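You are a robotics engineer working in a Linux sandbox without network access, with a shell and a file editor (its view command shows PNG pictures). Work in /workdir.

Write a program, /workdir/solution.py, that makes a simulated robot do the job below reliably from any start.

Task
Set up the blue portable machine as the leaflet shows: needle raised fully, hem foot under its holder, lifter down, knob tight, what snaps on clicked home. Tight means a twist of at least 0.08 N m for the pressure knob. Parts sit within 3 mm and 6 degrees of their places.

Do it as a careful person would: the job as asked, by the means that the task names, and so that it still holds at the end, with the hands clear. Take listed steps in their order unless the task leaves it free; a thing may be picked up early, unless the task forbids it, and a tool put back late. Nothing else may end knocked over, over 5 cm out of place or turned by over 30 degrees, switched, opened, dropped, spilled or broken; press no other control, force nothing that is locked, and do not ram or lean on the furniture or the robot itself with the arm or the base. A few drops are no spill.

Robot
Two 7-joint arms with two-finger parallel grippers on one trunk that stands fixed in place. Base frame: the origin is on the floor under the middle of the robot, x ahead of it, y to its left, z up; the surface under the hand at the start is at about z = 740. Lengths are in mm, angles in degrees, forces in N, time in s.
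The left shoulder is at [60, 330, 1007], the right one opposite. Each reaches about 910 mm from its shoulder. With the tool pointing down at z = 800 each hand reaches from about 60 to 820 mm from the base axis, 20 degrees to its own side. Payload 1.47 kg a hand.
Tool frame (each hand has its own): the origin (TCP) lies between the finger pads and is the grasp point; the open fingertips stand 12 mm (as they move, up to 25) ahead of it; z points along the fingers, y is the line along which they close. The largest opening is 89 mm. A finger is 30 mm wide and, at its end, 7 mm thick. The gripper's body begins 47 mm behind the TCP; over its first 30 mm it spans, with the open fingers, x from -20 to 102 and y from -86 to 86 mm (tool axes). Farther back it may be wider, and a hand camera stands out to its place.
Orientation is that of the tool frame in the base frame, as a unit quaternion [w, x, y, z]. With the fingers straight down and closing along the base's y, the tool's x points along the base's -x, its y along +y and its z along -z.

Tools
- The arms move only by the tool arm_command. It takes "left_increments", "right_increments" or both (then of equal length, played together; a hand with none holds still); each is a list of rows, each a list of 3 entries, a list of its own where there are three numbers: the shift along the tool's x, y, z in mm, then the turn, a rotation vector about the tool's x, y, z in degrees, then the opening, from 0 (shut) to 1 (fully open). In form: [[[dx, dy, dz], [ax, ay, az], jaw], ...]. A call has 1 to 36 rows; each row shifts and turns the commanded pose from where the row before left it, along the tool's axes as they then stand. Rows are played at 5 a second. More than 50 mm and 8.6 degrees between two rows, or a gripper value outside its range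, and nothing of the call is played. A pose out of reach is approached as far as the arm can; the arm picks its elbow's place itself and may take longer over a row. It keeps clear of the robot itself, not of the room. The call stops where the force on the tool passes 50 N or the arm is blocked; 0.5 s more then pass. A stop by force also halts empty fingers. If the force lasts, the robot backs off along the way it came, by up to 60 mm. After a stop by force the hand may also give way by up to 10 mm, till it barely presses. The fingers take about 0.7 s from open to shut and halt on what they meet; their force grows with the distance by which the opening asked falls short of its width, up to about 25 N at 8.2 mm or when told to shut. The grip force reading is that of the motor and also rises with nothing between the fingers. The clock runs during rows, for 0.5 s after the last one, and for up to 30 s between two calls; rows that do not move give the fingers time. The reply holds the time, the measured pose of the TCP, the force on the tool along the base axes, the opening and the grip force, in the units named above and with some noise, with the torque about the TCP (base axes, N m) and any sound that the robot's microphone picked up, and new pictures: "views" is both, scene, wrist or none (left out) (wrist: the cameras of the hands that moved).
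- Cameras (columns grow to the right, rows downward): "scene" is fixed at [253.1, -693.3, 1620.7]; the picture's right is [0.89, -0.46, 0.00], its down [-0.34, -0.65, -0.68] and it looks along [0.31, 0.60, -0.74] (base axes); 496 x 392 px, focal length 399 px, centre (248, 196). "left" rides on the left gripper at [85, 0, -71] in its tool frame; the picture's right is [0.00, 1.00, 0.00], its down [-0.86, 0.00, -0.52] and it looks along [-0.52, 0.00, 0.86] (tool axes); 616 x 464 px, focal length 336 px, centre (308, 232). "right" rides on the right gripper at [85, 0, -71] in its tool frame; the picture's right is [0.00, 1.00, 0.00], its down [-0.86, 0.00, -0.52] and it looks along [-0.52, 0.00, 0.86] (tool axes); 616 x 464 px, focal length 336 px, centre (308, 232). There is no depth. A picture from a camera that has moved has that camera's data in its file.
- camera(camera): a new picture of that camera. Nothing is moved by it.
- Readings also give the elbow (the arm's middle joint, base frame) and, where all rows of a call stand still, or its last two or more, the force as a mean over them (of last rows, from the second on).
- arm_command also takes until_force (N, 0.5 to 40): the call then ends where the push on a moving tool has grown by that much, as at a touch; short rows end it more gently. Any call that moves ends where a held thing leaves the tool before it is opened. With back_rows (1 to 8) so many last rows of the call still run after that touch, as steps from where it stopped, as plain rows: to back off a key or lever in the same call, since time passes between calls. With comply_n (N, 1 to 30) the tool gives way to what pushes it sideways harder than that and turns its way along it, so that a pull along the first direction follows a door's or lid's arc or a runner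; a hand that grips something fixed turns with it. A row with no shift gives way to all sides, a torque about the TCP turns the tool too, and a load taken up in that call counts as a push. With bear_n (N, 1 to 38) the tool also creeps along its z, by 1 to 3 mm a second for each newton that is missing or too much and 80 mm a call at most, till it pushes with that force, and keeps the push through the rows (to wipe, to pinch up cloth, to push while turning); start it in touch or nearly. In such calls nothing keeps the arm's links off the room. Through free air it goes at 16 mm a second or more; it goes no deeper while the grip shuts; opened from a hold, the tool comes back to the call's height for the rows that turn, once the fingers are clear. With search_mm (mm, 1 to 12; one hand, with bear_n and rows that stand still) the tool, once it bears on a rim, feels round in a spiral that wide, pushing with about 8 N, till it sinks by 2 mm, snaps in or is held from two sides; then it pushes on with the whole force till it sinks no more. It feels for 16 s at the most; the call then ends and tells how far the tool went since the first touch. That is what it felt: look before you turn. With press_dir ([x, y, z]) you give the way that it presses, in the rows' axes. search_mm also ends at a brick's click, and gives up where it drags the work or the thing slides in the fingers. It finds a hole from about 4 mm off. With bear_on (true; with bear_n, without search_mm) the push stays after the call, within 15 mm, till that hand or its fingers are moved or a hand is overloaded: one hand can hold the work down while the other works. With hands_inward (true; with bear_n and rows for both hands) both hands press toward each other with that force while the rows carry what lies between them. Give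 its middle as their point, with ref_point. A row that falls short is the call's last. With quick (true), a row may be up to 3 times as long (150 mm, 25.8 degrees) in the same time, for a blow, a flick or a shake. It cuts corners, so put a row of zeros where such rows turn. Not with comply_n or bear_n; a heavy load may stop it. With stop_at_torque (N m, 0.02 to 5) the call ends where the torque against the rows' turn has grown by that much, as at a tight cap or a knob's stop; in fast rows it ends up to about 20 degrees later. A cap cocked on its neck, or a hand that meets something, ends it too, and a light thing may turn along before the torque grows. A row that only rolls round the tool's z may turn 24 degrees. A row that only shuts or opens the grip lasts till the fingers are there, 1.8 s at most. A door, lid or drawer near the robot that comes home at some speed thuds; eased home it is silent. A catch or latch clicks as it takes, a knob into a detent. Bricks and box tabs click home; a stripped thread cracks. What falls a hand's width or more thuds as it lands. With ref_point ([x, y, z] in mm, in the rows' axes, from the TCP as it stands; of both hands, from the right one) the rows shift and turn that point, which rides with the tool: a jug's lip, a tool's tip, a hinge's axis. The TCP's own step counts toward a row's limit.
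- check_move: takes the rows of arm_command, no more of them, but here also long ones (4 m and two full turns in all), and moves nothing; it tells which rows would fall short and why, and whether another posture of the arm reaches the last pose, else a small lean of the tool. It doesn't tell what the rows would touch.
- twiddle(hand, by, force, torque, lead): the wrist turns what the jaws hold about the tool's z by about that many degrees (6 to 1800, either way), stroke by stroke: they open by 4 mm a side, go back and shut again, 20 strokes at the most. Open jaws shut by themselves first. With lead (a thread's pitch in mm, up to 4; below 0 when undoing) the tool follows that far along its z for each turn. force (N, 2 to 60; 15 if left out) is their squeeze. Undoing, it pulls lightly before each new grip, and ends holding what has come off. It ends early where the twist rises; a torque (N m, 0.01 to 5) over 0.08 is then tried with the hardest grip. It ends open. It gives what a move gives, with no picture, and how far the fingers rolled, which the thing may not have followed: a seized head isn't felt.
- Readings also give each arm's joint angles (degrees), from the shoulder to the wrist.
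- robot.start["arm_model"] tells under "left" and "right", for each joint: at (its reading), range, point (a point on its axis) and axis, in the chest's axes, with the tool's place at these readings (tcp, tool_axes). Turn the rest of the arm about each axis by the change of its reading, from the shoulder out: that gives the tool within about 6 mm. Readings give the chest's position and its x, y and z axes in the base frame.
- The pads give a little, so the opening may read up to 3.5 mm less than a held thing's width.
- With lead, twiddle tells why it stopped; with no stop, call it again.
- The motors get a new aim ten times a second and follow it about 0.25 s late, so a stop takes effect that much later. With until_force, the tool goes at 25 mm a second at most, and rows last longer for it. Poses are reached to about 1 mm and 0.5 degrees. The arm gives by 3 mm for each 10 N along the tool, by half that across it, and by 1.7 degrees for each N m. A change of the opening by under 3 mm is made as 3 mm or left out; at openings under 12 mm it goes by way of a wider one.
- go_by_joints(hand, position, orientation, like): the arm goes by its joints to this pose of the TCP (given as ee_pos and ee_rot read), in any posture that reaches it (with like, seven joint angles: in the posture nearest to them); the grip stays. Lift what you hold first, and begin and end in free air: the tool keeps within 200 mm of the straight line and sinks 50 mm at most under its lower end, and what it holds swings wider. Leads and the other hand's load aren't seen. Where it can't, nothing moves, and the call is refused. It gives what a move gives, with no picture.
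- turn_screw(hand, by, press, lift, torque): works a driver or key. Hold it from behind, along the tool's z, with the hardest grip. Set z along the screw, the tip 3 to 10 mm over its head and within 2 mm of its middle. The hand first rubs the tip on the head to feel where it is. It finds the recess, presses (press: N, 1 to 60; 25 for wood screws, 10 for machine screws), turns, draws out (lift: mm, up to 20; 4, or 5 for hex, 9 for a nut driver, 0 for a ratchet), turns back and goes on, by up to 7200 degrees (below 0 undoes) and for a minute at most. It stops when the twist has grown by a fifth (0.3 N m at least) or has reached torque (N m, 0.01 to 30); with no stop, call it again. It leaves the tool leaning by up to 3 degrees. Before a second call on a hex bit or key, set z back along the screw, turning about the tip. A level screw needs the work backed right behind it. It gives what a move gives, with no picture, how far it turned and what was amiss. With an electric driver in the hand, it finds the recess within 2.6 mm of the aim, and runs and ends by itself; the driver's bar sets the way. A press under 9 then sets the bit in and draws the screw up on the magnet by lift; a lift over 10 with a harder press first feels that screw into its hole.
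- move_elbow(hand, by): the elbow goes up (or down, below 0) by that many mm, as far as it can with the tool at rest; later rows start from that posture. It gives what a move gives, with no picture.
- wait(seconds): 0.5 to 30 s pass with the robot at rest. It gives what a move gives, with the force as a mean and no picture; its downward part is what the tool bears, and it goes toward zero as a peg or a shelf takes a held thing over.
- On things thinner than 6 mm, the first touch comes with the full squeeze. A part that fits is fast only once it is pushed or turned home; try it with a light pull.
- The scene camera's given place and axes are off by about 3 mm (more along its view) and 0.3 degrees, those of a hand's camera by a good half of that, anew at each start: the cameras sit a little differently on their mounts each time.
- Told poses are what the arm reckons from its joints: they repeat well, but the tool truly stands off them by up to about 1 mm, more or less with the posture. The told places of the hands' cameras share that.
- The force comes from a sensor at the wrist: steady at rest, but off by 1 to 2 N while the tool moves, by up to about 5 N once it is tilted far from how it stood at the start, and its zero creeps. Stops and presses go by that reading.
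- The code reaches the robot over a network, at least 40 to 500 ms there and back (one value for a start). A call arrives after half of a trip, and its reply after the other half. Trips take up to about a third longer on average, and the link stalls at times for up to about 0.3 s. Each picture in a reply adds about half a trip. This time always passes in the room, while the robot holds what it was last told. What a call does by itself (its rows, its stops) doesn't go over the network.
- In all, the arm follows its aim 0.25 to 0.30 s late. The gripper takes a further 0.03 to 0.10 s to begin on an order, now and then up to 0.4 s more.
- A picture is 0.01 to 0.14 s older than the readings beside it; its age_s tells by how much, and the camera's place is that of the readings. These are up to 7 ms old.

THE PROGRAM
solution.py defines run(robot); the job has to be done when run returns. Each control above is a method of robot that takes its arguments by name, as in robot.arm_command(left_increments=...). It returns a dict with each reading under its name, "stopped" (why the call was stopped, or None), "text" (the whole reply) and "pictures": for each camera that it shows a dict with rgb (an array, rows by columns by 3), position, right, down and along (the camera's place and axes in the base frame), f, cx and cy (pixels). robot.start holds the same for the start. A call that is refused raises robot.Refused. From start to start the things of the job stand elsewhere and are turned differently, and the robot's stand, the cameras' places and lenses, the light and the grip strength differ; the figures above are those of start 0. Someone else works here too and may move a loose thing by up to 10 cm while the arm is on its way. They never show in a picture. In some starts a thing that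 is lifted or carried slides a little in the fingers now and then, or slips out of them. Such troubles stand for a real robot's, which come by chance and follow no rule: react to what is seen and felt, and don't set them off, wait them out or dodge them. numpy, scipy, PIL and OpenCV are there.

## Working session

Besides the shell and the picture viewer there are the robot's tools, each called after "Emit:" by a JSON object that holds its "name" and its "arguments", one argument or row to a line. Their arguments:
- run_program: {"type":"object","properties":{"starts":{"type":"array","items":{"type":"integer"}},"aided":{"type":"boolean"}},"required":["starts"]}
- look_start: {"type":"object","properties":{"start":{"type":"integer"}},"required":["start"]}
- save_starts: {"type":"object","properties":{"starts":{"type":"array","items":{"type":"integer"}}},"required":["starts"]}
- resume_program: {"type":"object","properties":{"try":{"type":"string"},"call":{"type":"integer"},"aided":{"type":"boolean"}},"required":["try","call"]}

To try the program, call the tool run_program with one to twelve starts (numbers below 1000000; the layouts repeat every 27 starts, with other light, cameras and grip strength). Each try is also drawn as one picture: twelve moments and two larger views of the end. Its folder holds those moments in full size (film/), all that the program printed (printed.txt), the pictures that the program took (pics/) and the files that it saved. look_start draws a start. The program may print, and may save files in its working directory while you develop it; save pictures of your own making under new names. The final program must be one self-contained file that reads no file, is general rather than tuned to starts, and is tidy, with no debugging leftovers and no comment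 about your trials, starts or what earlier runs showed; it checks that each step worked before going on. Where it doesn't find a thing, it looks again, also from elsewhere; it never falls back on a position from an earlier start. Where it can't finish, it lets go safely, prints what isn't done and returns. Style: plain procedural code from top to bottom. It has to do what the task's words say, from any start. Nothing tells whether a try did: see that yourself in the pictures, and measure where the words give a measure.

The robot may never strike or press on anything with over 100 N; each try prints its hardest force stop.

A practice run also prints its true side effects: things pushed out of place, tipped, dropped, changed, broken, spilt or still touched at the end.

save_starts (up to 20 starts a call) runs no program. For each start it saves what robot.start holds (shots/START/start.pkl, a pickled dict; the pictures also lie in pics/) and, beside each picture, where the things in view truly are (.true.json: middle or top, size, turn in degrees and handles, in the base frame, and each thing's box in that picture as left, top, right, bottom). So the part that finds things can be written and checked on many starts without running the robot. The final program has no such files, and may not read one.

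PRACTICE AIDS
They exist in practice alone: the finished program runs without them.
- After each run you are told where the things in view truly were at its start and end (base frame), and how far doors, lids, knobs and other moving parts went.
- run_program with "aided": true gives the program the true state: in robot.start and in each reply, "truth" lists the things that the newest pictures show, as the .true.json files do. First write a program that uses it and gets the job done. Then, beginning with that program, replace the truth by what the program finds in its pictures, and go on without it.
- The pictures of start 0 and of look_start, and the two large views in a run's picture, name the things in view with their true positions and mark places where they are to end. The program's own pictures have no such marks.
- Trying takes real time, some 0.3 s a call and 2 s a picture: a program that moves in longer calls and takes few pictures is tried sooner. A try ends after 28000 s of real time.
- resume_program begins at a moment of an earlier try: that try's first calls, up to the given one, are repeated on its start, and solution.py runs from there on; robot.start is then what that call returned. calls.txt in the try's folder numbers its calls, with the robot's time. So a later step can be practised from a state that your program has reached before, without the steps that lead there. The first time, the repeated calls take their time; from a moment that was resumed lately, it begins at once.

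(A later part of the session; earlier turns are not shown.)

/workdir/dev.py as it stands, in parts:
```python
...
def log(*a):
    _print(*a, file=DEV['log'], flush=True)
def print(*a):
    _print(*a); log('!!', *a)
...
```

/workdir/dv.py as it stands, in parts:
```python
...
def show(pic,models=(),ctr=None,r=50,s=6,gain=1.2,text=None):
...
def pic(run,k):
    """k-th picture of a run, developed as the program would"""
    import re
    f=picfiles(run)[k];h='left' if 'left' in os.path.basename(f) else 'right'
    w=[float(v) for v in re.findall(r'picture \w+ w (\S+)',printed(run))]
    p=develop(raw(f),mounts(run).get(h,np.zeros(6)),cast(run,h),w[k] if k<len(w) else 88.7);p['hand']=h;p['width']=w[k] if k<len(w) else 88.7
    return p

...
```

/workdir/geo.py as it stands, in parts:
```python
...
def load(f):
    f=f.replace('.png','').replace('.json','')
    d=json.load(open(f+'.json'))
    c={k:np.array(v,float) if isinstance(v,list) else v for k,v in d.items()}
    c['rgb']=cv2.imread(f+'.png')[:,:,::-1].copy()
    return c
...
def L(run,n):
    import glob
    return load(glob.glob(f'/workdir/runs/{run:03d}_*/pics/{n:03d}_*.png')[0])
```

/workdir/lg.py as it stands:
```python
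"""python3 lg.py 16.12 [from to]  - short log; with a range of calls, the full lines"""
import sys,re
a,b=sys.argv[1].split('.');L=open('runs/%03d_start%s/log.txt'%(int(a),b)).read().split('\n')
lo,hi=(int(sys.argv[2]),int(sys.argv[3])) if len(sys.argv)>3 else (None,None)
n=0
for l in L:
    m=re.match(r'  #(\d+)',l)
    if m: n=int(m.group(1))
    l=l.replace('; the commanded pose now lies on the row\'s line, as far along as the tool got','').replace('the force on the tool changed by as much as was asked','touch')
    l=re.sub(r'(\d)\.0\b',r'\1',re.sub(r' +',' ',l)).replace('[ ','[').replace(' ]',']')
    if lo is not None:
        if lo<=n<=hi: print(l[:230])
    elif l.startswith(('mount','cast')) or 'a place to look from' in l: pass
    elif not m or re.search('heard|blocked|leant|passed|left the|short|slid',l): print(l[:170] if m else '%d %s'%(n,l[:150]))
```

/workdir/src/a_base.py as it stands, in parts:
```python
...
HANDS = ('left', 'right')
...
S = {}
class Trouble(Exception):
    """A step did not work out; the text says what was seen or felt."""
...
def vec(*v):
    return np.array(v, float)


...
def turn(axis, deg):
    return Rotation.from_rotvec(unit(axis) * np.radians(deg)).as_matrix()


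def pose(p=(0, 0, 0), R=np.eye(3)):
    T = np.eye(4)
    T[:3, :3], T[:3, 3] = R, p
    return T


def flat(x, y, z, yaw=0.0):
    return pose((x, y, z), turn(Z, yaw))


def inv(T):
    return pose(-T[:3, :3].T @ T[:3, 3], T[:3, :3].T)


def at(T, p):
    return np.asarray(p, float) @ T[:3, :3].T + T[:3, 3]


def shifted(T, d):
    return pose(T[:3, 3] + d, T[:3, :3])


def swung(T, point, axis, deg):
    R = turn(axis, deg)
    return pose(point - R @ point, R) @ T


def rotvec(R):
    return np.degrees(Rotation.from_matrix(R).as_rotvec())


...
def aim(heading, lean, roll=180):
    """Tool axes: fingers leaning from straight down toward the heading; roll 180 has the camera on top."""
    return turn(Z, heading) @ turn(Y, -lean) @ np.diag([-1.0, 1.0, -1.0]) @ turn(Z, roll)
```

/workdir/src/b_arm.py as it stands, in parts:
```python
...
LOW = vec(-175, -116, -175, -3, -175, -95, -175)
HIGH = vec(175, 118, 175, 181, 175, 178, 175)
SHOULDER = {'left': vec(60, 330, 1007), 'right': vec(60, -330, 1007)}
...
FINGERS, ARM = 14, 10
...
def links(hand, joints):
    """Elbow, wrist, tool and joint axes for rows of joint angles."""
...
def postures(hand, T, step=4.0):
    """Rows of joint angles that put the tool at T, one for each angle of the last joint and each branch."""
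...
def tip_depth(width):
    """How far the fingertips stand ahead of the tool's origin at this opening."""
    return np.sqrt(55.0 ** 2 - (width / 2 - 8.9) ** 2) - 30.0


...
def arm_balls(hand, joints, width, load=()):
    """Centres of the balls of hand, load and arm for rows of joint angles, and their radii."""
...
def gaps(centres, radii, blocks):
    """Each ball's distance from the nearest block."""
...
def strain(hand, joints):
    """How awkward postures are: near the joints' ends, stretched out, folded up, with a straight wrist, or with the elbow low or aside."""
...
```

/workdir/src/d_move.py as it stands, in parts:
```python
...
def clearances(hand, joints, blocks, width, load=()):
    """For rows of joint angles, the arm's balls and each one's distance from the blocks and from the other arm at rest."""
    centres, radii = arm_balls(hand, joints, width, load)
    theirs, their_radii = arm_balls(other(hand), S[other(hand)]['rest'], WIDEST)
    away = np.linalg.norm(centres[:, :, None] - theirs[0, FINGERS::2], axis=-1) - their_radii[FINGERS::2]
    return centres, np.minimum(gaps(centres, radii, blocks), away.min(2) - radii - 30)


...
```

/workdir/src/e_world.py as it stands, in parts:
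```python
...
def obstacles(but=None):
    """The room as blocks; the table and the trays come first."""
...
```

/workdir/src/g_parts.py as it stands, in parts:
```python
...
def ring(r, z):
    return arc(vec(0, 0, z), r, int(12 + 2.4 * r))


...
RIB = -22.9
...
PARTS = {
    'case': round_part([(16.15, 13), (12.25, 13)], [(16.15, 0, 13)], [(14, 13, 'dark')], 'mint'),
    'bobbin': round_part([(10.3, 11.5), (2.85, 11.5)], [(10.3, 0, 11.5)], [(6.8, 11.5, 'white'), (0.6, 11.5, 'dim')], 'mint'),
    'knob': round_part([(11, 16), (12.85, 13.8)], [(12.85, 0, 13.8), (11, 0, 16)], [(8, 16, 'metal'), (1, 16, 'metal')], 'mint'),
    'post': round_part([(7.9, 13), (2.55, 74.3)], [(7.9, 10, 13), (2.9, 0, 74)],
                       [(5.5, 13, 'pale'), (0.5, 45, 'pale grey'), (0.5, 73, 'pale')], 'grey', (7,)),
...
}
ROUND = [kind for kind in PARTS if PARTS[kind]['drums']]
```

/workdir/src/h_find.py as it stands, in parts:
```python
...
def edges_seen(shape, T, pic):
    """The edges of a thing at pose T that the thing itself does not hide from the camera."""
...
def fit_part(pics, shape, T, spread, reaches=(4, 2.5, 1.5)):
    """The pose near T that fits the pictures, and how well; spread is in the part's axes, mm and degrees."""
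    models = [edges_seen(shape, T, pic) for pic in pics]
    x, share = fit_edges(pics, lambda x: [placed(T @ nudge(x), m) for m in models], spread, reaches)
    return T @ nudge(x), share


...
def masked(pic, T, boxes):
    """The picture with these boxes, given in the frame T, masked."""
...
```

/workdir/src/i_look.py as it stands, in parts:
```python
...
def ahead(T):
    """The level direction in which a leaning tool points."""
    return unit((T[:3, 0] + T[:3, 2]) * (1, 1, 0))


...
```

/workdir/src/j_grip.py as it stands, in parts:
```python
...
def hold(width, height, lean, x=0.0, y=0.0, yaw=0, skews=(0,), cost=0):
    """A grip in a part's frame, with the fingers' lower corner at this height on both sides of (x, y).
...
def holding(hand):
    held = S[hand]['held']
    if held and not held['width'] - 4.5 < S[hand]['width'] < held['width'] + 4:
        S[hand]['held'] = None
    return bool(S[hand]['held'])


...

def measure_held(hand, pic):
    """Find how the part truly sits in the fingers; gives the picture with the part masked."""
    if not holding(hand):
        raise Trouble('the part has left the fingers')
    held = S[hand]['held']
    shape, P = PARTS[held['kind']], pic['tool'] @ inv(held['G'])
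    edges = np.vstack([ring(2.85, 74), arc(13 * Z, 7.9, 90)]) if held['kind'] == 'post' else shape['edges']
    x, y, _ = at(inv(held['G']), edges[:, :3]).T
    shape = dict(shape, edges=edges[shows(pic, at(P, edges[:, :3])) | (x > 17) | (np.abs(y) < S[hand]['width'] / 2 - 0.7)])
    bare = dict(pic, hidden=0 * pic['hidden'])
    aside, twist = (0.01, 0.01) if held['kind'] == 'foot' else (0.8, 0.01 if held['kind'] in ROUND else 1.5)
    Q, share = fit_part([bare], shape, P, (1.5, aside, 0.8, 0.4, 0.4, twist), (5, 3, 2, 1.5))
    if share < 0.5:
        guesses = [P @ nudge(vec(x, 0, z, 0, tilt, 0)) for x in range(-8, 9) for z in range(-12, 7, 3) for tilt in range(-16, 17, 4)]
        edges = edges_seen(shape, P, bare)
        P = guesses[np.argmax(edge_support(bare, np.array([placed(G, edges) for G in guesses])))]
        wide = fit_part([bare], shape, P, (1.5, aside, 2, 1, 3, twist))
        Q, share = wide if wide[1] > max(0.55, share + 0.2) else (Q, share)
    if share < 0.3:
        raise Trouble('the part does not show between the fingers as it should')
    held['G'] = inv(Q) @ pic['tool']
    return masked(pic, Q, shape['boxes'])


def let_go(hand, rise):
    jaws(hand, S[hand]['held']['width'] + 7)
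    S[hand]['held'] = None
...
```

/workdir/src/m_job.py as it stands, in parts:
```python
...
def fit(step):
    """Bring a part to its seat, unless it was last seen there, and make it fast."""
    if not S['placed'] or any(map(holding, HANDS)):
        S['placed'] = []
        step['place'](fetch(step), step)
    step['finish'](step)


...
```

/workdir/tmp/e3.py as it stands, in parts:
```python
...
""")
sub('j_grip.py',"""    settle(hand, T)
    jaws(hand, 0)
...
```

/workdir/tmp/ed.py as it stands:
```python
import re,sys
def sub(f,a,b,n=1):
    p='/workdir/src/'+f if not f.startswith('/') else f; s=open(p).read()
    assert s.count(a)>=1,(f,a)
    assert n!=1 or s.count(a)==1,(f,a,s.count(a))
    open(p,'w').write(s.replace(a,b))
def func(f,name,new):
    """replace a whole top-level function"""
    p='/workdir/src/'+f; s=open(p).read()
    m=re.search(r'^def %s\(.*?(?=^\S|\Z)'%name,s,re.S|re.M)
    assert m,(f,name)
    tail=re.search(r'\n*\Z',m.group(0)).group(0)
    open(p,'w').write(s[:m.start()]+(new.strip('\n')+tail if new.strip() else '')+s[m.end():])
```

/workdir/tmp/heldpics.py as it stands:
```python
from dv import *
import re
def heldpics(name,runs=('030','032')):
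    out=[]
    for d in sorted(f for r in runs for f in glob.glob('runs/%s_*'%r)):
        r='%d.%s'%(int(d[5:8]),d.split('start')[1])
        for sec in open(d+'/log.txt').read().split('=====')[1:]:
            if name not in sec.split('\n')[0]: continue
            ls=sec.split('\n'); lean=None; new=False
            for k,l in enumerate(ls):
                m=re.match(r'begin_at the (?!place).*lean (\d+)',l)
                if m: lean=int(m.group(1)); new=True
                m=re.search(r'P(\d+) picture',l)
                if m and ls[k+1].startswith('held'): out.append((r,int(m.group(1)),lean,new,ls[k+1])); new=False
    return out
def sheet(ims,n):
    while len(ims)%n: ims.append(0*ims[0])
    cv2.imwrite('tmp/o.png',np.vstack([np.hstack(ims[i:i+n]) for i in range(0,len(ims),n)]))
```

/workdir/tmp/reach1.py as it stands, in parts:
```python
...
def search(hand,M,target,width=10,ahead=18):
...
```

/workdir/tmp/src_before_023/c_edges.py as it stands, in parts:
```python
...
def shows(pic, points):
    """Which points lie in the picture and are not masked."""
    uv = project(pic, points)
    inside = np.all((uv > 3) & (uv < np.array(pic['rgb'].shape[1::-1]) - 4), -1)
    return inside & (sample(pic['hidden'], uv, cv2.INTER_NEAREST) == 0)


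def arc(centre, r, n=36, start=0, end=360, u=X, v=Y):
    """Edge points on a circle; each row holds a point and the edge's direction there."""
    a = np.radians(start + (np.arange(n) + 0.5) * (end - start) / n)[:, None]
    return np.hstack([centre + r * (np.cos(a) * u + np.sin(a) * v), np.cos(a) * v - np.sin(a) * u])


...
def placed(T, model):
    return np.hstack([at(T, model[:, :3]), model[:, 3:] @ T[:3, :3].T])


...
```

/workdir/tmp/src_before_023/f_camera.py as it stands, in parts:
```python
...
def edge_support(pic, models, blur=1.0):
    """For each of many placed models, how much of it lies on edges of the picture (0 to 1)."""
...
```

View /workdir/tmp/o.png

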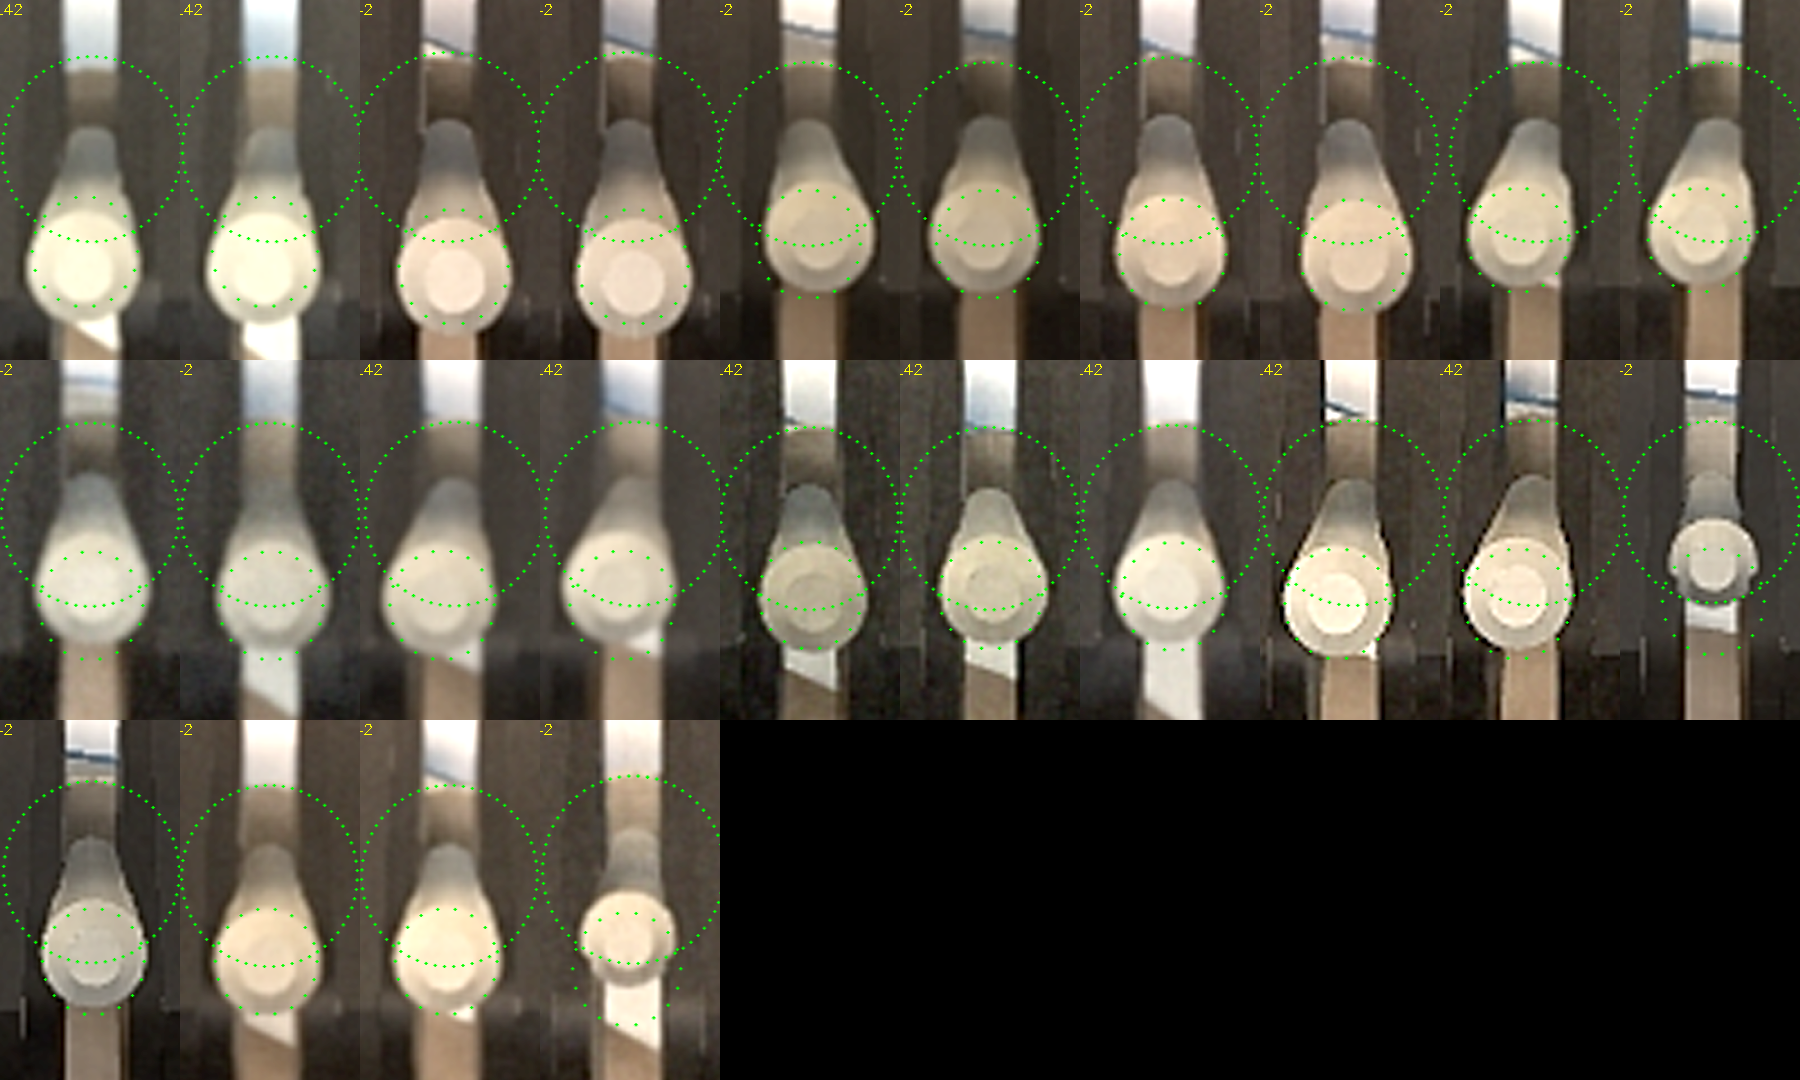

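```bash
cd /workdir && grep -h "travel" runs/03[02]*/log.txt | awk '{for(i=1;i<=NF;i++) if($i=="w" && $(i+1)>3 && $(i+1)<7) print $(i+1)}' | sort | uniq -c | tr '\n' ';'; echo; for f in runs/03[02]*/log.txt; do sed -n '/===== fit hook cover/,/===== fit bed/p' $f | grep -A1 "begin_at the place of the hook" | grep " w " | head -1 | awk -v f=$f '{print f, $NF}'; done | tr '\n' ';'; python3 - <<'E'
from dv import *
import time
S.update(pickle.load(open('runs/032_start3/state_0089.pkl','rb')))
print(S['machine'][:3,3])
P=flat(845,75,740,-51)
blocks=obstacles()
res=[]
t=time.time()
for hand in HANDS:
  for name,w,x,y,yaws in (('rib',5.2,0,RIB,(0,180)),('ribends',25.2,0,RIB,(90,-90)),('edges+',48.6,0,25,(90,-90)),('edges0',48.6,0,0,(90,-90)),('edges-',48.6,0,-25,(90,-90)),('ends',73,-15,0,(0,180))):
    for yaw in yaws:
      for skew in (-30,-15,0,15,30):
        for lean in (10,25,38,52,60,68):
          for tilt in (-20,0,20) if w<6 else (0,):
            for roll in (180,0):
              if roll==0 and lean>25: continue
              R=turn(Z,-51+yaw+skew)@turn(X,tilt)@aim(0,lean,roll)
              c=at(P,(x,y,3.8 if w<30 else 1))
              T=pose(c-R@vec(-15 if roll else 15,0,tip_depth(w)),R)
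              q=postures(hand,T)
              if not len(q): continue
              a=links(hand,q); L=np.linalg.norm(a['wrist']-SHOULDER[hand],axis=1)
              cen,g=clearances(hand,q,blocks,w+12)
              g=g[:,FINGERS:].min(1); ok=(np.minimum(q-LOW,HIGH-q).min(1)>2)&(L<648)
              if ok.any():
                i=np.argmax(np.where(ok,g,-999)); res.append((round(g[i],1),hand,name,yaw,skew,lean,tilt,roll,round(L[i]),round(strain(hand,q[i:i+1])[0])))
res.sort(reverse=True)
for r in res[:25]: print(r)
print(len(res),time.time()-t)
E
```

```text
      5 5.1;     12 5.2;     10 5.3;      5 5.9;     10 6.0;      1 6.1;      2 6.4;
runs/030_start12/log.txt 6.0;runs/030_start4/log.txt 6.1;runs/030_start6/log.txt 6.0;runs/030_start7/log.txt 6.0;runs/032_start0/log.txt 5.9;runs/032_start1/log.txt 6.0;runs/032_start13/log.txt 6.0;runs/032_start14/log.txt 5.9;runs/032_start15/log.txt 5.9;runs/032_start16/log.txt 5.9;runs/032_start2/log.txt 6.0;runs/032_start8/log.txt 6.0;runs/032_start9/log.txt 6.0;[642.68 134.18 740.28]
(np.float64(-2.5), 'left', 'rib', 0, 0, 52, -20, 180, 637, 348)
(np.float64(-4.1), 'left', 'rib', 0, -15, 60, 0, 180, 626, 47)
(np.float64(-5.5), 'left', 'rib', 0, -15, 52, 0, 180, 628, 62)
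(np.float64(-8.0), 'left', 'ends', 0, -15, 52, 0, 180, 641, 117)
(np.float64(-9.9), 'left', 'rib', 0, -30, 68, 20, 180, 640, 210)
(np.float64(-10.6), 'left', 'rib', 0, -30, 60, 20, 180, 627, 66)
(np.float64(-11.1), 'left', 'ends', 0, -15, 60, 0, 180, 636, 98)
(np.float64(-11.8), 'left', 'rib', 0, -30, 52, 20, 180, 627, 236)
(np.float64(-13.6), 'left', 'rib', 0, 0, 60, -20, 180, 618, 141)
(np.float64(-13.8), 'left', 'ends', 0, -15, 68, 0, 180, 630, 199)
(np.float64(-16.0), 'left', 'ends', 0, 0, 60, 0, 180, 601, 149)
(np.float64(-16.9), 'left', 'rib', 0, -15, 68, 0, 180, 621, 57)
(np.float64(-17.9), 'left', 'rib', 0, 15, 38, -20, 180, 636, 99)
(np.float64(-20.5), 'left', 'ends', 0, 0, 52, 0, 180, 613, 153)
(np.float64(-21.8), 'left', 'rib', 0, 0, 68, -20, 180, 607, 52)
(np.float64(-23.9), 'left', 'ends', 0, 0, 38, 0, 180, 634, 252)
(np.float64(-25.8), 'left', 'rib', 0, -15, 60, 20, 180, 601, 36)
(np.float64(-26.0), 'left', 'rib', 0, -15, 38, 0, 180, 648, 1325)
(np.float64(-27.1), 'left', 'rib', 0, 15, 60, -20, 180, 587, 95)
(np.float64(-30.6), 'left', 'ends', 0, 0, 68, 0, 180, 596, 86)
(np.float64(-31.3), 'left', 'rib', 0, 0, 68, 0, 180, 588, 116)
(np.float64(-31.4), 'left', 'rib', 0, 0, 60, 0, 180, 592, 183)
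(np.float64(-31.8), 'left', 'edges+', 90, -15, 68, 0, 180, 631, 86)
(np.float64(-33.4), 'left', 'ends', 0, 15, 60, 0, 180, 603, 98)
(np.float64(-34.3), 'right', 'edges0', 90, -30, 60, 0, 180, 648, 1181)
138 2.6931419372558594
```

```bash
cd /workdir && python3 - <<'E'
from dv import *
import json
for n in range(20):
    T={}
    for f in glob.glob('shots/%d/pics/*.true.json'%n):
        for t in json.load(open(f))['things']: T[t['name']]=t
    for f in glob.glob('runs/*_start%d/truth_*.json'%n):
        for t in json.load(open(f)): T.setdefault(t['name'],t)
    if n in (0,3,5,10,14): print(n,[(k,T[k]['centre'],T[k].get('yaw')) for k in ('hook cover','bed extension') if k in T])
S.update(pickle.load(open('runs/032_start3/state_0089.pkl','rb')))
P=flat(845,75,740,-51); blocks=obstacles(); hand='left'
for skew,lean in ((0,52),(-15,52),(-15,60),(-8,56),(0,45)):
    T=swung(P,at(P,(0,RIB,0)),Z,skew)@hold(5.2,3.8,lean,0,RIB)['G']
    q=postures(hand,T,2); a=links(hand,q); L=np.linalg.norm(a['wrist']-SHOULDER[hand],axis=1)
    cen,g=clearances(hand,q,blocks,17); ok=(np.minimum(q-LOW,HIGH-q).min(1)>2)&(L<648)
    if not ok.any(): print(skew,lean,'none'); continue
    i=np.argmax(np.where(ok,g[:,FINGERS:].min(1),-999)); r=arm_balls(hand,q[i],17)[1]
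    print(skew,lean,q[i].round(),L[i].round())
    for k in np.argsort(g[i,FINGERS:])[:4]+FINGERS:
        b=np.argmin([gaps(cen[i,k][None],r[k],[bl])[0] for bl in blocks])
        print('   ball',k,at(inv(T),cen[i,k]).round(),r[k],'machine frame',at(inv(S['machine']),cen[i,k]).round(),'gap',g[i,k].round(1),'block',b-1-len(S['trays'])-2)
E
```

```text
0 [('hook cover', [853.0, 69.0, 746.0], -155.0), ('bed extension', [412.0, -81.0, 765.0], 164.0)]
3 [('hook cover', [845.0, 75.0, 746.0], -141.0), ('bed extension', [522.0, 60.0, 765.0], -179.0)]
5 [('hook cover', [479.0, 357.0, 746.0], 36.0), ('bed extension', [807.0, -261.0, 765.0], 73.0)]
10 [('hook cover', [827.0, 82.0, 746.0], -67.0), ('bed extension', [427.0, -97.0, 765.0], -177.0)]
14 [('hook cover', [433.0, 210.0, 746.0], -164.0), ('bed extension', [860.0, 41.0, 765.0], 27.0)]
0 52 [ 49.  96. -83.  66. 145.  68. -84.] 603.0
   ball 32 [   0.   -0. -160.] 44.0 machine frame [ 98.  33. 129.] gap -38.0 block 0
   ball 35 [  -8.   76. -247.] 58.0 machine frame [ -6.  42. 176.] gap -32.4 block 0
   ball 33 [   0.   -0. -205.] 48.0 machine frame [ 76.  60. 157.] gap -26.8 block 0
   ball 24 [   0.   18. -115.] 39.0 machine frame [107.  -6. 101.] gap -15.5 block 0
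-15 52 [-16. 107. 102.  47. -72.  48. -52.] 634.0
   ball 32 [   0.   -0. -160.] 44.0 machine frame [129.  51. 129.] gap -5.6 block 0
   ball 24 [   0.   18. -115.] 39.0 machine frame [127.  11. 101.] gap 0.1 block 0
   ball 33 [   0.   -0. -205.] 48.0 machine frame [115.  84. 157.] gap 1.8 block 0
   ball 29 [ -42.   18. -112.] 17.0 machine frame [117.  33.  66.] gap 3.8 block 4
-15 60 [  -4.   76.   29.   53.   48.   36. -104.] 627.0
   ball 24 [   0.   18. -115.] 39.0 machine frame [122.  23.  86.] gap -4.3 block 4
   ball 32 [   0.   -0. -160.] 44.0 machine frame [122.  66. 109.] gap -2.2 block 0
   ball 35 [  18.   74. -247.] 58.0 machine frame [ 28.  96. 168.] gap -0.7 block 0
   ball 29 [ -42.   18. -112.] 17.0 machine frame [114.  40.  48.] gap 0.3 block 4
-8 56 [-15.  81.  53.  64.   3.  18. -76.] 608.0
   ball 32 [   0.   -0. -160.] 44.0 machine frame [110.  51. 119.] gap -23.1 block 0
   ball 35 [ -18.   74. -247.] 58.0 machine frame [  4.  83. 152.] gap -11.3 block 0
   ball 29 [ -42.   18. -112.] 17.0 machine frame [103.  27.  58.] gap -11.3 block 4
   ball 24 [   0.   18. -115.] 39.0 machine frame [114.   9.  94.] gap -5.6 block 0
0 45 [ 167.  -81. -128.   61.  -35.   21.  -34.] 613.0
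   ball 33 [  -0.   -0. -205.] 48.0 machine frame [ 89.  45. 177.] gap -42.4 block 0
   ball 32 [  -0.   -0. -160.] 44.0 machine frame [109.  20. 145.] gap -27.8 block 0
   ball 34 [  -0.   -0. -245.] 52.0 machine frame [ 71.  67. 205.] gap -24.4 block 0
   ball 35 [ -63.   42. -247.] 58.0 machine frame [  9.  76. 162.] gap -20.1 block 0
```

```bash
cd /workdir && python3 - <<'E'
import glob,re,collections
st=collections.defaultdict(list)
for d in sorted(glob.glob('runs/03[02]_*')):
    for sec in open(d+'/log.txt').read().split('=====')[1:]:
        h=sec.split('\n')[0]; name=re.sub(r' call.*','',h).strip()
        if not name.startswith('fit'): continue
        ev=[]
        for l in sec.split('\n'):
            if 'search_mm' in l: ev.append('S')
            if 'heard' in l and re.search('snap|click|pop',l):
                m=re.search(r'until_force=(\d+)|(search_mm)',l); ev.append('c'+(m.group(1) or 'S' if m else '?'))
            if l.startswith('pressed'): ev.append('P')
        t=re.findall(r' t(\d+) ',sec)
        st[name].append(''.join(ev) or '-')
for k,v in st.items(): print(k,' '.join(v))
E
for r in 30.4 32.14 32.8; do python3 lg.py $r 0 9999 | grep -m1 -B9 "held thing left" | cut -c1-120; echo; done
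```

```text
fit bobbin case S - - - - - - - - - - - - S - -
fit wound bobbin - - - - - - - - - - - - - - -
fit hook cover Sc28P Sc28P Sc28P c28P c28P ScS - SSSSc28P c28P c28P c28P SSSSSSSSc28P - c28P Sc28P
fit bed extension - - - - - - - - - - - - -
fit empty bobbin Sc28P Sc25 Sc25 c25 c28P Sc25 ScS c25 Sc25 Sc?P c25 c25 Sc25
fit pressure knob - - - - - - - - - - - - -
fit left spool post c24 ScS c28P c28P c28P Sc24c? ScS ScS ScS Sc24 SPPPPPPSc24 ScS PPPPPPPP
fit right spool post Sc24 ScS c24 c24 c24 c24 c28P ScS - Sc24 - c24
fit left felt - - - - - - - - S -
fit right felt - - - - - - - S - -
fit red reel - - - - - - - - - -
fit yellow reel - - - - - - - - - -
fit left spool cap c18 c18 c18 c18 c18 c18c? c18 c18 c18 c18
fit right spool cap c18P c18 c18 c18 c18 c18 c18 c18 c18 c18
fit hem foot - - - - - - - - - -
locate cover [316.9 170.8 740. -0. -0. -108.1] 0.88 
 #106 t148 l [297.4 187. 790.5] F [-0.1 0.1 -0.2] tz -0.01 w 16.6 
 #107 t149 l [297.6 186.7 771.3] F [0.1 -0.6 0.3] tz -0.02 w 16.6 until_force=6 
 #108 t150 l [298.9 187.5 771.2] F [0.7 -0.8 2.4] tz 0.03 w 17.3 
 #109 t151 l [298.9 187.5 771.2] F [0.8 -1.1 2.4] tz 0.03 w 17.3 
 #110 t152 l [298.2 187. 771.4] F [1.4 0. 2.6] tz -0.01 w 16.6 
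 #111 t153 l [297.9 186.6 771.3] F [-0.5 0. 3.1] tz -0.02 w 6.1 
 #112 t155 l [298.2 186.9 790.1] F [0. 0.1 -0.4] tz -0.03 w 6.1 
 #113 t156 l [298. 187.1 815.] F [-0.2 -0.2 -0.4] tz -0.01 w 6.1 
 #114 t158 l [298.1 187.6 854.8] F [-0.1 -0.1 -0.4] tz -0.00 w 0 travel stopped (left hand): the held thing left the too

 #102 t139 l [408.7 211.5 771.7] F [-2.2 -1.3 6.] tz 0.05 w 16.8 
 #103 t140 l [408.7 211.5 771.7] F [-2.3 -1.3 6.1] tz 0.04 w 16.8 
 #104 t142 l [409.4 212.2 771.6] F [-0.6 -0.4 8.1] tz 0.06 w 5.9 
 #105 t144 l [408.4 212.3 790.] F [-1.1 -0.2 0.2] tz 0.02 w 5.9 
 #106 t145 l [408.8 212.3 814.7] F [-1.3 -0.2 0.2] tz 0.02 w 5.9 
 #107 t147 l [352.2 231.6 964.6] F [-1.1 0. -0.1] tz 0.01 w 5.9 travel 
 OTHER POSTURE [-23, -2, -3, 145, -122, -66, 41] [-8, 2, -2, 145, -83, -61, 27] [-15, 1, 5, 145, -83, -60, 26]
 #108 t148 l [467.5 146.8 1029.1] F [-1.8 -0.3 0.5] tz 0.03 w 0 
 OTHER POSTURE [-15, 1, 5, 145, -83, -60, 26] [7, 5, -1, 144, -44, -56, 13] [-15, 1, 5, 145, -83, -60, 26]
 #109 t149 l [467.4 146.5 1028.8] F [-1.6 -0.3 0.3] tz 0.02 w 0 heard: thud | stopped (left hand): the held thing left t

 #749 t1217 r [527.5 323.1 779.6] F [-0.2 -0.4 -3.1] tz -0.01 w 22.8 until_force=6 
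 #750 t1218 r [526.2 323.7 777.3] F [-0.2 -0.7 -3.] tz -0.00 w 22.8 until_force=3 
 #751 t1219 r [527.8 323. 780.] F [0. -0.1 -3.2] tz -0.01 w 22.8 
 #752 t1220 r [527.8 323.1 780.] F [0.1 -0.3 -3.4] tz -0.00 w 22.8 
 #753 t1222 r [526.9 323.8 780.] F [-0.1 -0.2 -3.3] tz -0.01 w 22.8 
 #754 t1223 r [526.8 323.4 779.9] F [0. -0.3 -3.3] tz -0.00 w 9.9 
 #755 t1225 r [526.7 323.3 799.7] F [0.2 -0.2 -3.5] tz -0.01 w 9.7 
 #756 t1226 r [526.8 323.1 824.] F [0.1 -0.3 -3.3] tz -0.01 w 9.7 
 OTHER POSTURE [59, 61, 5, 68, -106, 44, 124] [61, 40, 4, 97, -110, 47, 136] [60, 54, 5, 78, -108, 45, 129]
 #757 t1227 r [507.8 305.7 838.9] F [0. -1. -1.9] tz -0.02 w 0 travel stopped (right hand): the held thing left the tool
Traceback (most recent call last):
  File "/workdir/lg.py", line 12, in <module>
    if lo<=n<=hi: print(l[:230])
                  ~~~~~^^^^^^^^^
BrokenPipeError: [Errno 32] Broken pipe
Traceback (most recent call last):
  File "/workdir/lg.py", line 12, in <module>
    if lo<=n<=hi: print(l[:230])
                  ~~~~~^^^^^^^^^
BrokenPipeError: [Errno 32] Broken pipe
Traceback (most recent call last):
  File "/workdir/lg.py", line 12, in <module>
    if lo<=n<=hi: print(l[:230])
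                  ~~~~~^^^^^^^^^
BrokenPipeError: [Errno 32] Broken pipe
```

```bash
cd /workdir && python3 - <<'E'
import sys; sys.path.insert(0,'tmp')
from ed import *
func('j_grip.py','measure_held','''
def measure_held(hand, pic):
    """Find how the part truly sits in the fingers, where it may have slid or tipped; gives the picture with the part masked."""
    if not holding(hand):
        raise Trouble('the part has left the fingers')
    held = S[hand]['held']
    kind, P, bare = held['kind'], pic['tool'] @ inv(held['G']), dict(pic, hidden=0 * pic['hidden'])
    shape = {**PARTS[kind], **PARTS[kind].get('held', {})}
    points = at(P, shape['edges'][:, :3])
    x, y, _ = at(inv(pic['tool']), points).T
    shape['edges'] = shape['edges'][shows(pic, points) | (x > 17) | (np.abs(y) < S[hand]['width'] / 2 - 0.7)]
    aside, roll, twist = dict(foot=(0.01, 0.4, 0.01), cover=(0.8, 1.5, 1.5), extension=(0.8, 0.4, 1.5)).get(kind, (0.8, 0.4, 0.01))
    Q, share = fit_part([bare], shape, P, (1.5, aside, 0.8, roll, 0.4, twist), (5, 3, 2, 1.5))
    if share < 0.7:
        pinch = held['grip']['centre'] + (held['grip']['height'] + 8) * Z
        tipped = [swung(P, at(P, pinch), pic['tool'][:3, 1], tilt) for tilt in range(-24, 25, 2)]
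        guesses = [shifted(T, a * ahead(pic['tool']) + z * Z) for T in tipped for a in np.arange(-6, 6.1, 0.5) for z in range(-18, 4, 2)]
        edges = edges_seen(shape, P, bare)
        support = edge_support(bare, np.array([placed(G, edges) for G in guesses]), 1.2)
        fits = [fit_part([bare], shape, guesses[k], (1.5, aside, 2, roll, 2, twist), (3, 2, 1.5)) for k in np.argsort(-support)[:12]]
        wide = max(fits, key=lambda fit: fit[1] - 0.004 * np.linalg.norm(rotvec(P[:3, :3].T @ fit[0][:3, :3])))
        Q, share = wide if wide[1] > max(0.6, share + 0.2) else (Q, share)
    held.update(G=inv(Q) @ pic['tool'], unsure=share < 0.4)
    S['share'] = share
    return masked(pic, Q, shape['boxes'])
''')
sub('g_parts.py',"ROUND = [kind","PARTS['post']['held'] = dict(edges=np.vstack([ring(2.55, 74.3), arc(13 * Z, 7.9, 140), arc(13 * Z, 2.5, 20)]), drums=[(2.2, 13, 74)])\nROUND = [kind")
E
cat > tmp/th.py <<'E'
exec(open('tmp/heldpics.py').read())
import time
S.update({h:{} for h in HANDS})
def six(T): return np.r_[T[:3,3],rotvec(T[:3,:3])].round(1)
def tryit(name,kind,grip,only=None,draw=()):
    ims=[]
    for r,k,lean,new,l in heldpics(name):
        if only and r not in only: continue
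        p=pic(r,k); g=grip(lean,p)
        if g is None: continue
        S[p['hand']].update(width=p['width'],held=dict(kind=kind,G=g['G'],width=g['width'],grip=g))
        t=time.time(); measure_held(p['hand'],p); G=S[p['hand']]['held']['G']; d=six(g['G']@inv(G))
        if S['share']<0.75 or np.abs(d).max()>1.3 or only: print(r,k,lean,d,'%.2f %.1fs'%(S['share'],time.time()-t),l[10:])
        if r in draw:
            sh={**PARTS[kind],**PARTS[kind].get('held',{})}; P=p['tool']@inv(G)
            ims.append(show(p,[placed(P,edges_seen(sh,P,p))],r=70 if kind=='post' else 120,s=2.5 if kind=='post' else 2,text='%s %d'%(r,k)))
    return ims
E
python3 - <<'E'
exec(open('tmp/th.py').read())
ims=tryit('spool post','post',lambda lean,p:hold(6,14,42),draw=('32.2','32.9'))
sheet(ims,5)
print('cover'); tryit('hook cover','cover',lambda lean,p:hold(5.2,3.8,52,1,RIB) if p['width']<7 and abs(np.degrees(np.arccos(-p['tool'][2,2]))-52)<3 else None)
print('case'); tryit('bobbin case','case',lambda lean,p:hold(32.5,7.5,52))
E
```

```text
30.12 85 42 [-0.9  0.1  2.  -0.   0.3  0. ] 0.88 0.2s  [-0.3 -0.2 -0.2  0.1  0.1  0. ] 0.68
30.12 86 42 [-1.1  0.1  0.2 -0.   0.2  0. ] 0.65 0.2s  [-0.3 -0.  -0.2 -0.   0.1  0. ] 0.80
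30.4 53 42 [-0.4 -0.1  0.2 -0.  -0.  -0. ] 0.74 0.0s  [-0.2  0.  -0.2  0.   0.1  0. ] 0.68
30.4 54 42 [-0.7 -0.1  0.2  0.   0.1 -0. ] 0.71 0.0s  [-0.2 -0.1 -0.3 -0.   0.1  0. ] 0.68
30.6 45 42 [-0.3 -0.3  0.   0.1  0.5 -0. ] 0.74 0.0s  [-0.4 -0.4 -0.3  0.1  0.4 -0. ] 0.60
32.0 53 41 [-0.2 -0.1 -0.1  0.   0.5  0. ] 0.67 0.2s  [-0.3  0.  -0.3 -0.   0.2  0. ] 0.72
32.1 42 41 [ 0.5 -0.2  0.1 -0.   0.1 -0. ] 0.61 0.2s  [-0.4 -0.  -0.3 -0.   0.2  0. ] 0.84
32.1 46 42 [0.4 0.1 0.2 0.1 0.  0. ] 0.61 0.2s  [ 0.4  0.  -0.2  0.1 -0.1  0. ] 0.69
32.1 47 42 [ 0.   0.   0.1  0.   0.2 -0. ] 0.67 0.2s  [-0.4  0.  -0.4  0.   0.3  0. ] 0.81
32.13 43 41 [ 0.2  0.1  0.2 -0.1  0.1  0. ] 0.74 0.0s  [ 0.1  0.  -0.2 -0.   0.   0. ] 0.58
32.13 44 41 [-0.3  0.2  0.  -0.   0.4  0. ] 0.71 0.0s  [-0.4 -0.  -0.4 -0.   0.3  0. ] 0.67
32.13 48 42 [ 0.7  0.1  0.2 -0.2  0.2  0. ] 0.68 0.2s  [ 0.8  0.1 -0.2 -0.  -0.   0. ] 0.71
32.13 49 42 [ 0.1  0.2 -0.1 -0.   0.5  0. ] 0.62 0.2s  [-0.7  0.  -0.5  0.   0.5  0. ] 0.76
32.2 48 42 [  3.2   0.1 -11.3   0.1  -1.9   0. ] 0.97 0.2s  [ 6.5  0.1 -9.6  0.  -4.7  0. ] 0.62
32.2 49 42 [  0.3  -0.  -15.3   0.   -0.   -0. ] 1.00 0.2s  [-0.   0.2 -0.2 -0.1  0.2 -0. ] 0.60
32.8 53 42 [ 0.   0.   0.1  0.   0.1 -0. ] 0.67 0.2s  [-0.6 -0.1 -0.3  0.1  0.3  0. ] 0.73
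32.9 41 41 [ -0.2  -0.  -15.1  -0.   -0.2  -0. ] 0.82 0.2s  [-0.  -0.  -0.  -0.   0.2 -0. ] 0.54
32.9 42 41 [-1.4 -0.1 -9.3 -0.   1.8  0. ] 0.82 0.2s  [-0.6 -0.4 -0.2  0.1  0.4  0. ] 0.44
32.9 44 41 [ -1.6   0.  -10.5  -0.    2.5   0. ] 0.93 0.2s  [-0.4 -0.2 -0.   0.1  0.   0. ] 0.52
32.9 45 41 [ 2.9 -0.  -9.  -0.1  0.9  0. ] 0.88 0.2s  [ 0.1 -0.2 -0.1  0.  -0.1  0. ] 0.52
32.9 47 41 [-9.2  0.1 -8.5  0.  17.8 -0. ] 0.97 0.2s  [ 6.9  0.  -9.1 -0.  -7.9 -0. ] 0.62
32.9 48 41 [-8.3  0.  -4.5  0.  16.9 -0. ] 0.75 0.2s  [ 0.  -0.   0.1  0.  -0.  -0. ] 0.69
cover
32.1 19 50 [ 1.8 -0.1 -0.1  0.2  0.   0. ] 0.91 0.0s  [ 1.8 -0.1 -0.1  0.   0.  -0. ] 0.91
32.1 20 50 [ 1.7 -0.1 -0.   0.3 -0.   0. ] 0.94 0.0s  [ 0.   0.1 -0.1  0.  -0.  -0. ] 0.94
32.13 18 29 [ 1.1 -1.5 -0.6 -1.  -0.  -0.2] 0.85 0.0s  [ 1.1 -1.7 -0.7 -0.1  0.   0. ] 0.85
32.13 19 29 [ 1.1 -1.5 -0.6 -0.8  0.  -0.2] 0.91 0.0s  [ 0.3  1.  -1.  -0.4  0.1 -0.3] 0.70
32.2 19 41 [ 3.2  0.1 -6.2  0.4 -4.9 -0. ] 1.00 0.2s  [ 1.7 -1.2 -0.2 -0.1 -0.  -0.4] 0.61
32.2 20 41 [ 3.1 -0.2 -5.3  0.4 -3.9  0.1] 1.00 0.2s  [ 0.1  0.5 -0.4 -0.2 -0.  -0.4] 0.70
32.2 21 41 [ 0.9 -0.8 -0.2 -0.4  0.  -2.4] 0.91 0.0s  [-0.7  0.   0.   0.   0.  -1.5] 0.91
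32.2 22 41 [ 1.3 -0.7 -0.6 -0.1  0.1 -1.4] 0.85 0.0s  [-0.1  0.   0.  -0.  -0.  -0.2] 0.89
32.2 23 41 [ 0.9 -0.7 -0.1 -0.6 -0.  -1.5] 0.91 0.0s  [-0.  -0.   0.1 -0.  -0.   1. ] 0.93
32.9 19 52 [-1.5 -0.7 -0.2 -0.4 -0.1 -0.3] 0.91 0.0s  [-0.6  0.2 -0.1 -0.1 -0.1 -0.5] 0.98
case
30.4 8 51 [-0.4 -0.  -0.2  0.  -0.   0. ] 0.74 0.0s  [-0.5 -0.3 -0.4  0.  -0.   0. ] 0.87
32.13 8 52 [-1.  -0.1 -0.6  0.  -0.   0. ] 0.72 0.0s  [-1.  -0.1 -0.6  0.  -0.   0. ] 0.72
32.2 10 51 [ 0.7  0.  -0.7 -0.   0.   0. ] 0.70 0.0s  [ 0.1  0.  -0.4  0.   0.   0. ] 0.75
32.5 9 52 [-2.4  0.1  0.8 -0.  -1.9 -0. ] 0.95 0.3s  [ -0.5   0.1   0.8  -0.  -11.1  -0. ] 0.83
32.5 10 52 [-3.4  0.2  1.  -0.  -2.  -0. ] 0.78 0.3s  [-0.9  0.2  0.5  0.   0.  -0. ] 0.73
32.8 8 52 [ 2.2 -0.2 -0.4  0.   0.   0. ] 0.92 0.0s  [ 2.2 -0.2 -0.4  0.   0.   0. ] 0.92
32.8 9 52 [  4.8  -0.2  -1.4   0.  -11.8   0. ] 0.90 0.3s  [-0.   0.  -0.2  0.   0.   0. ] 0.82
```

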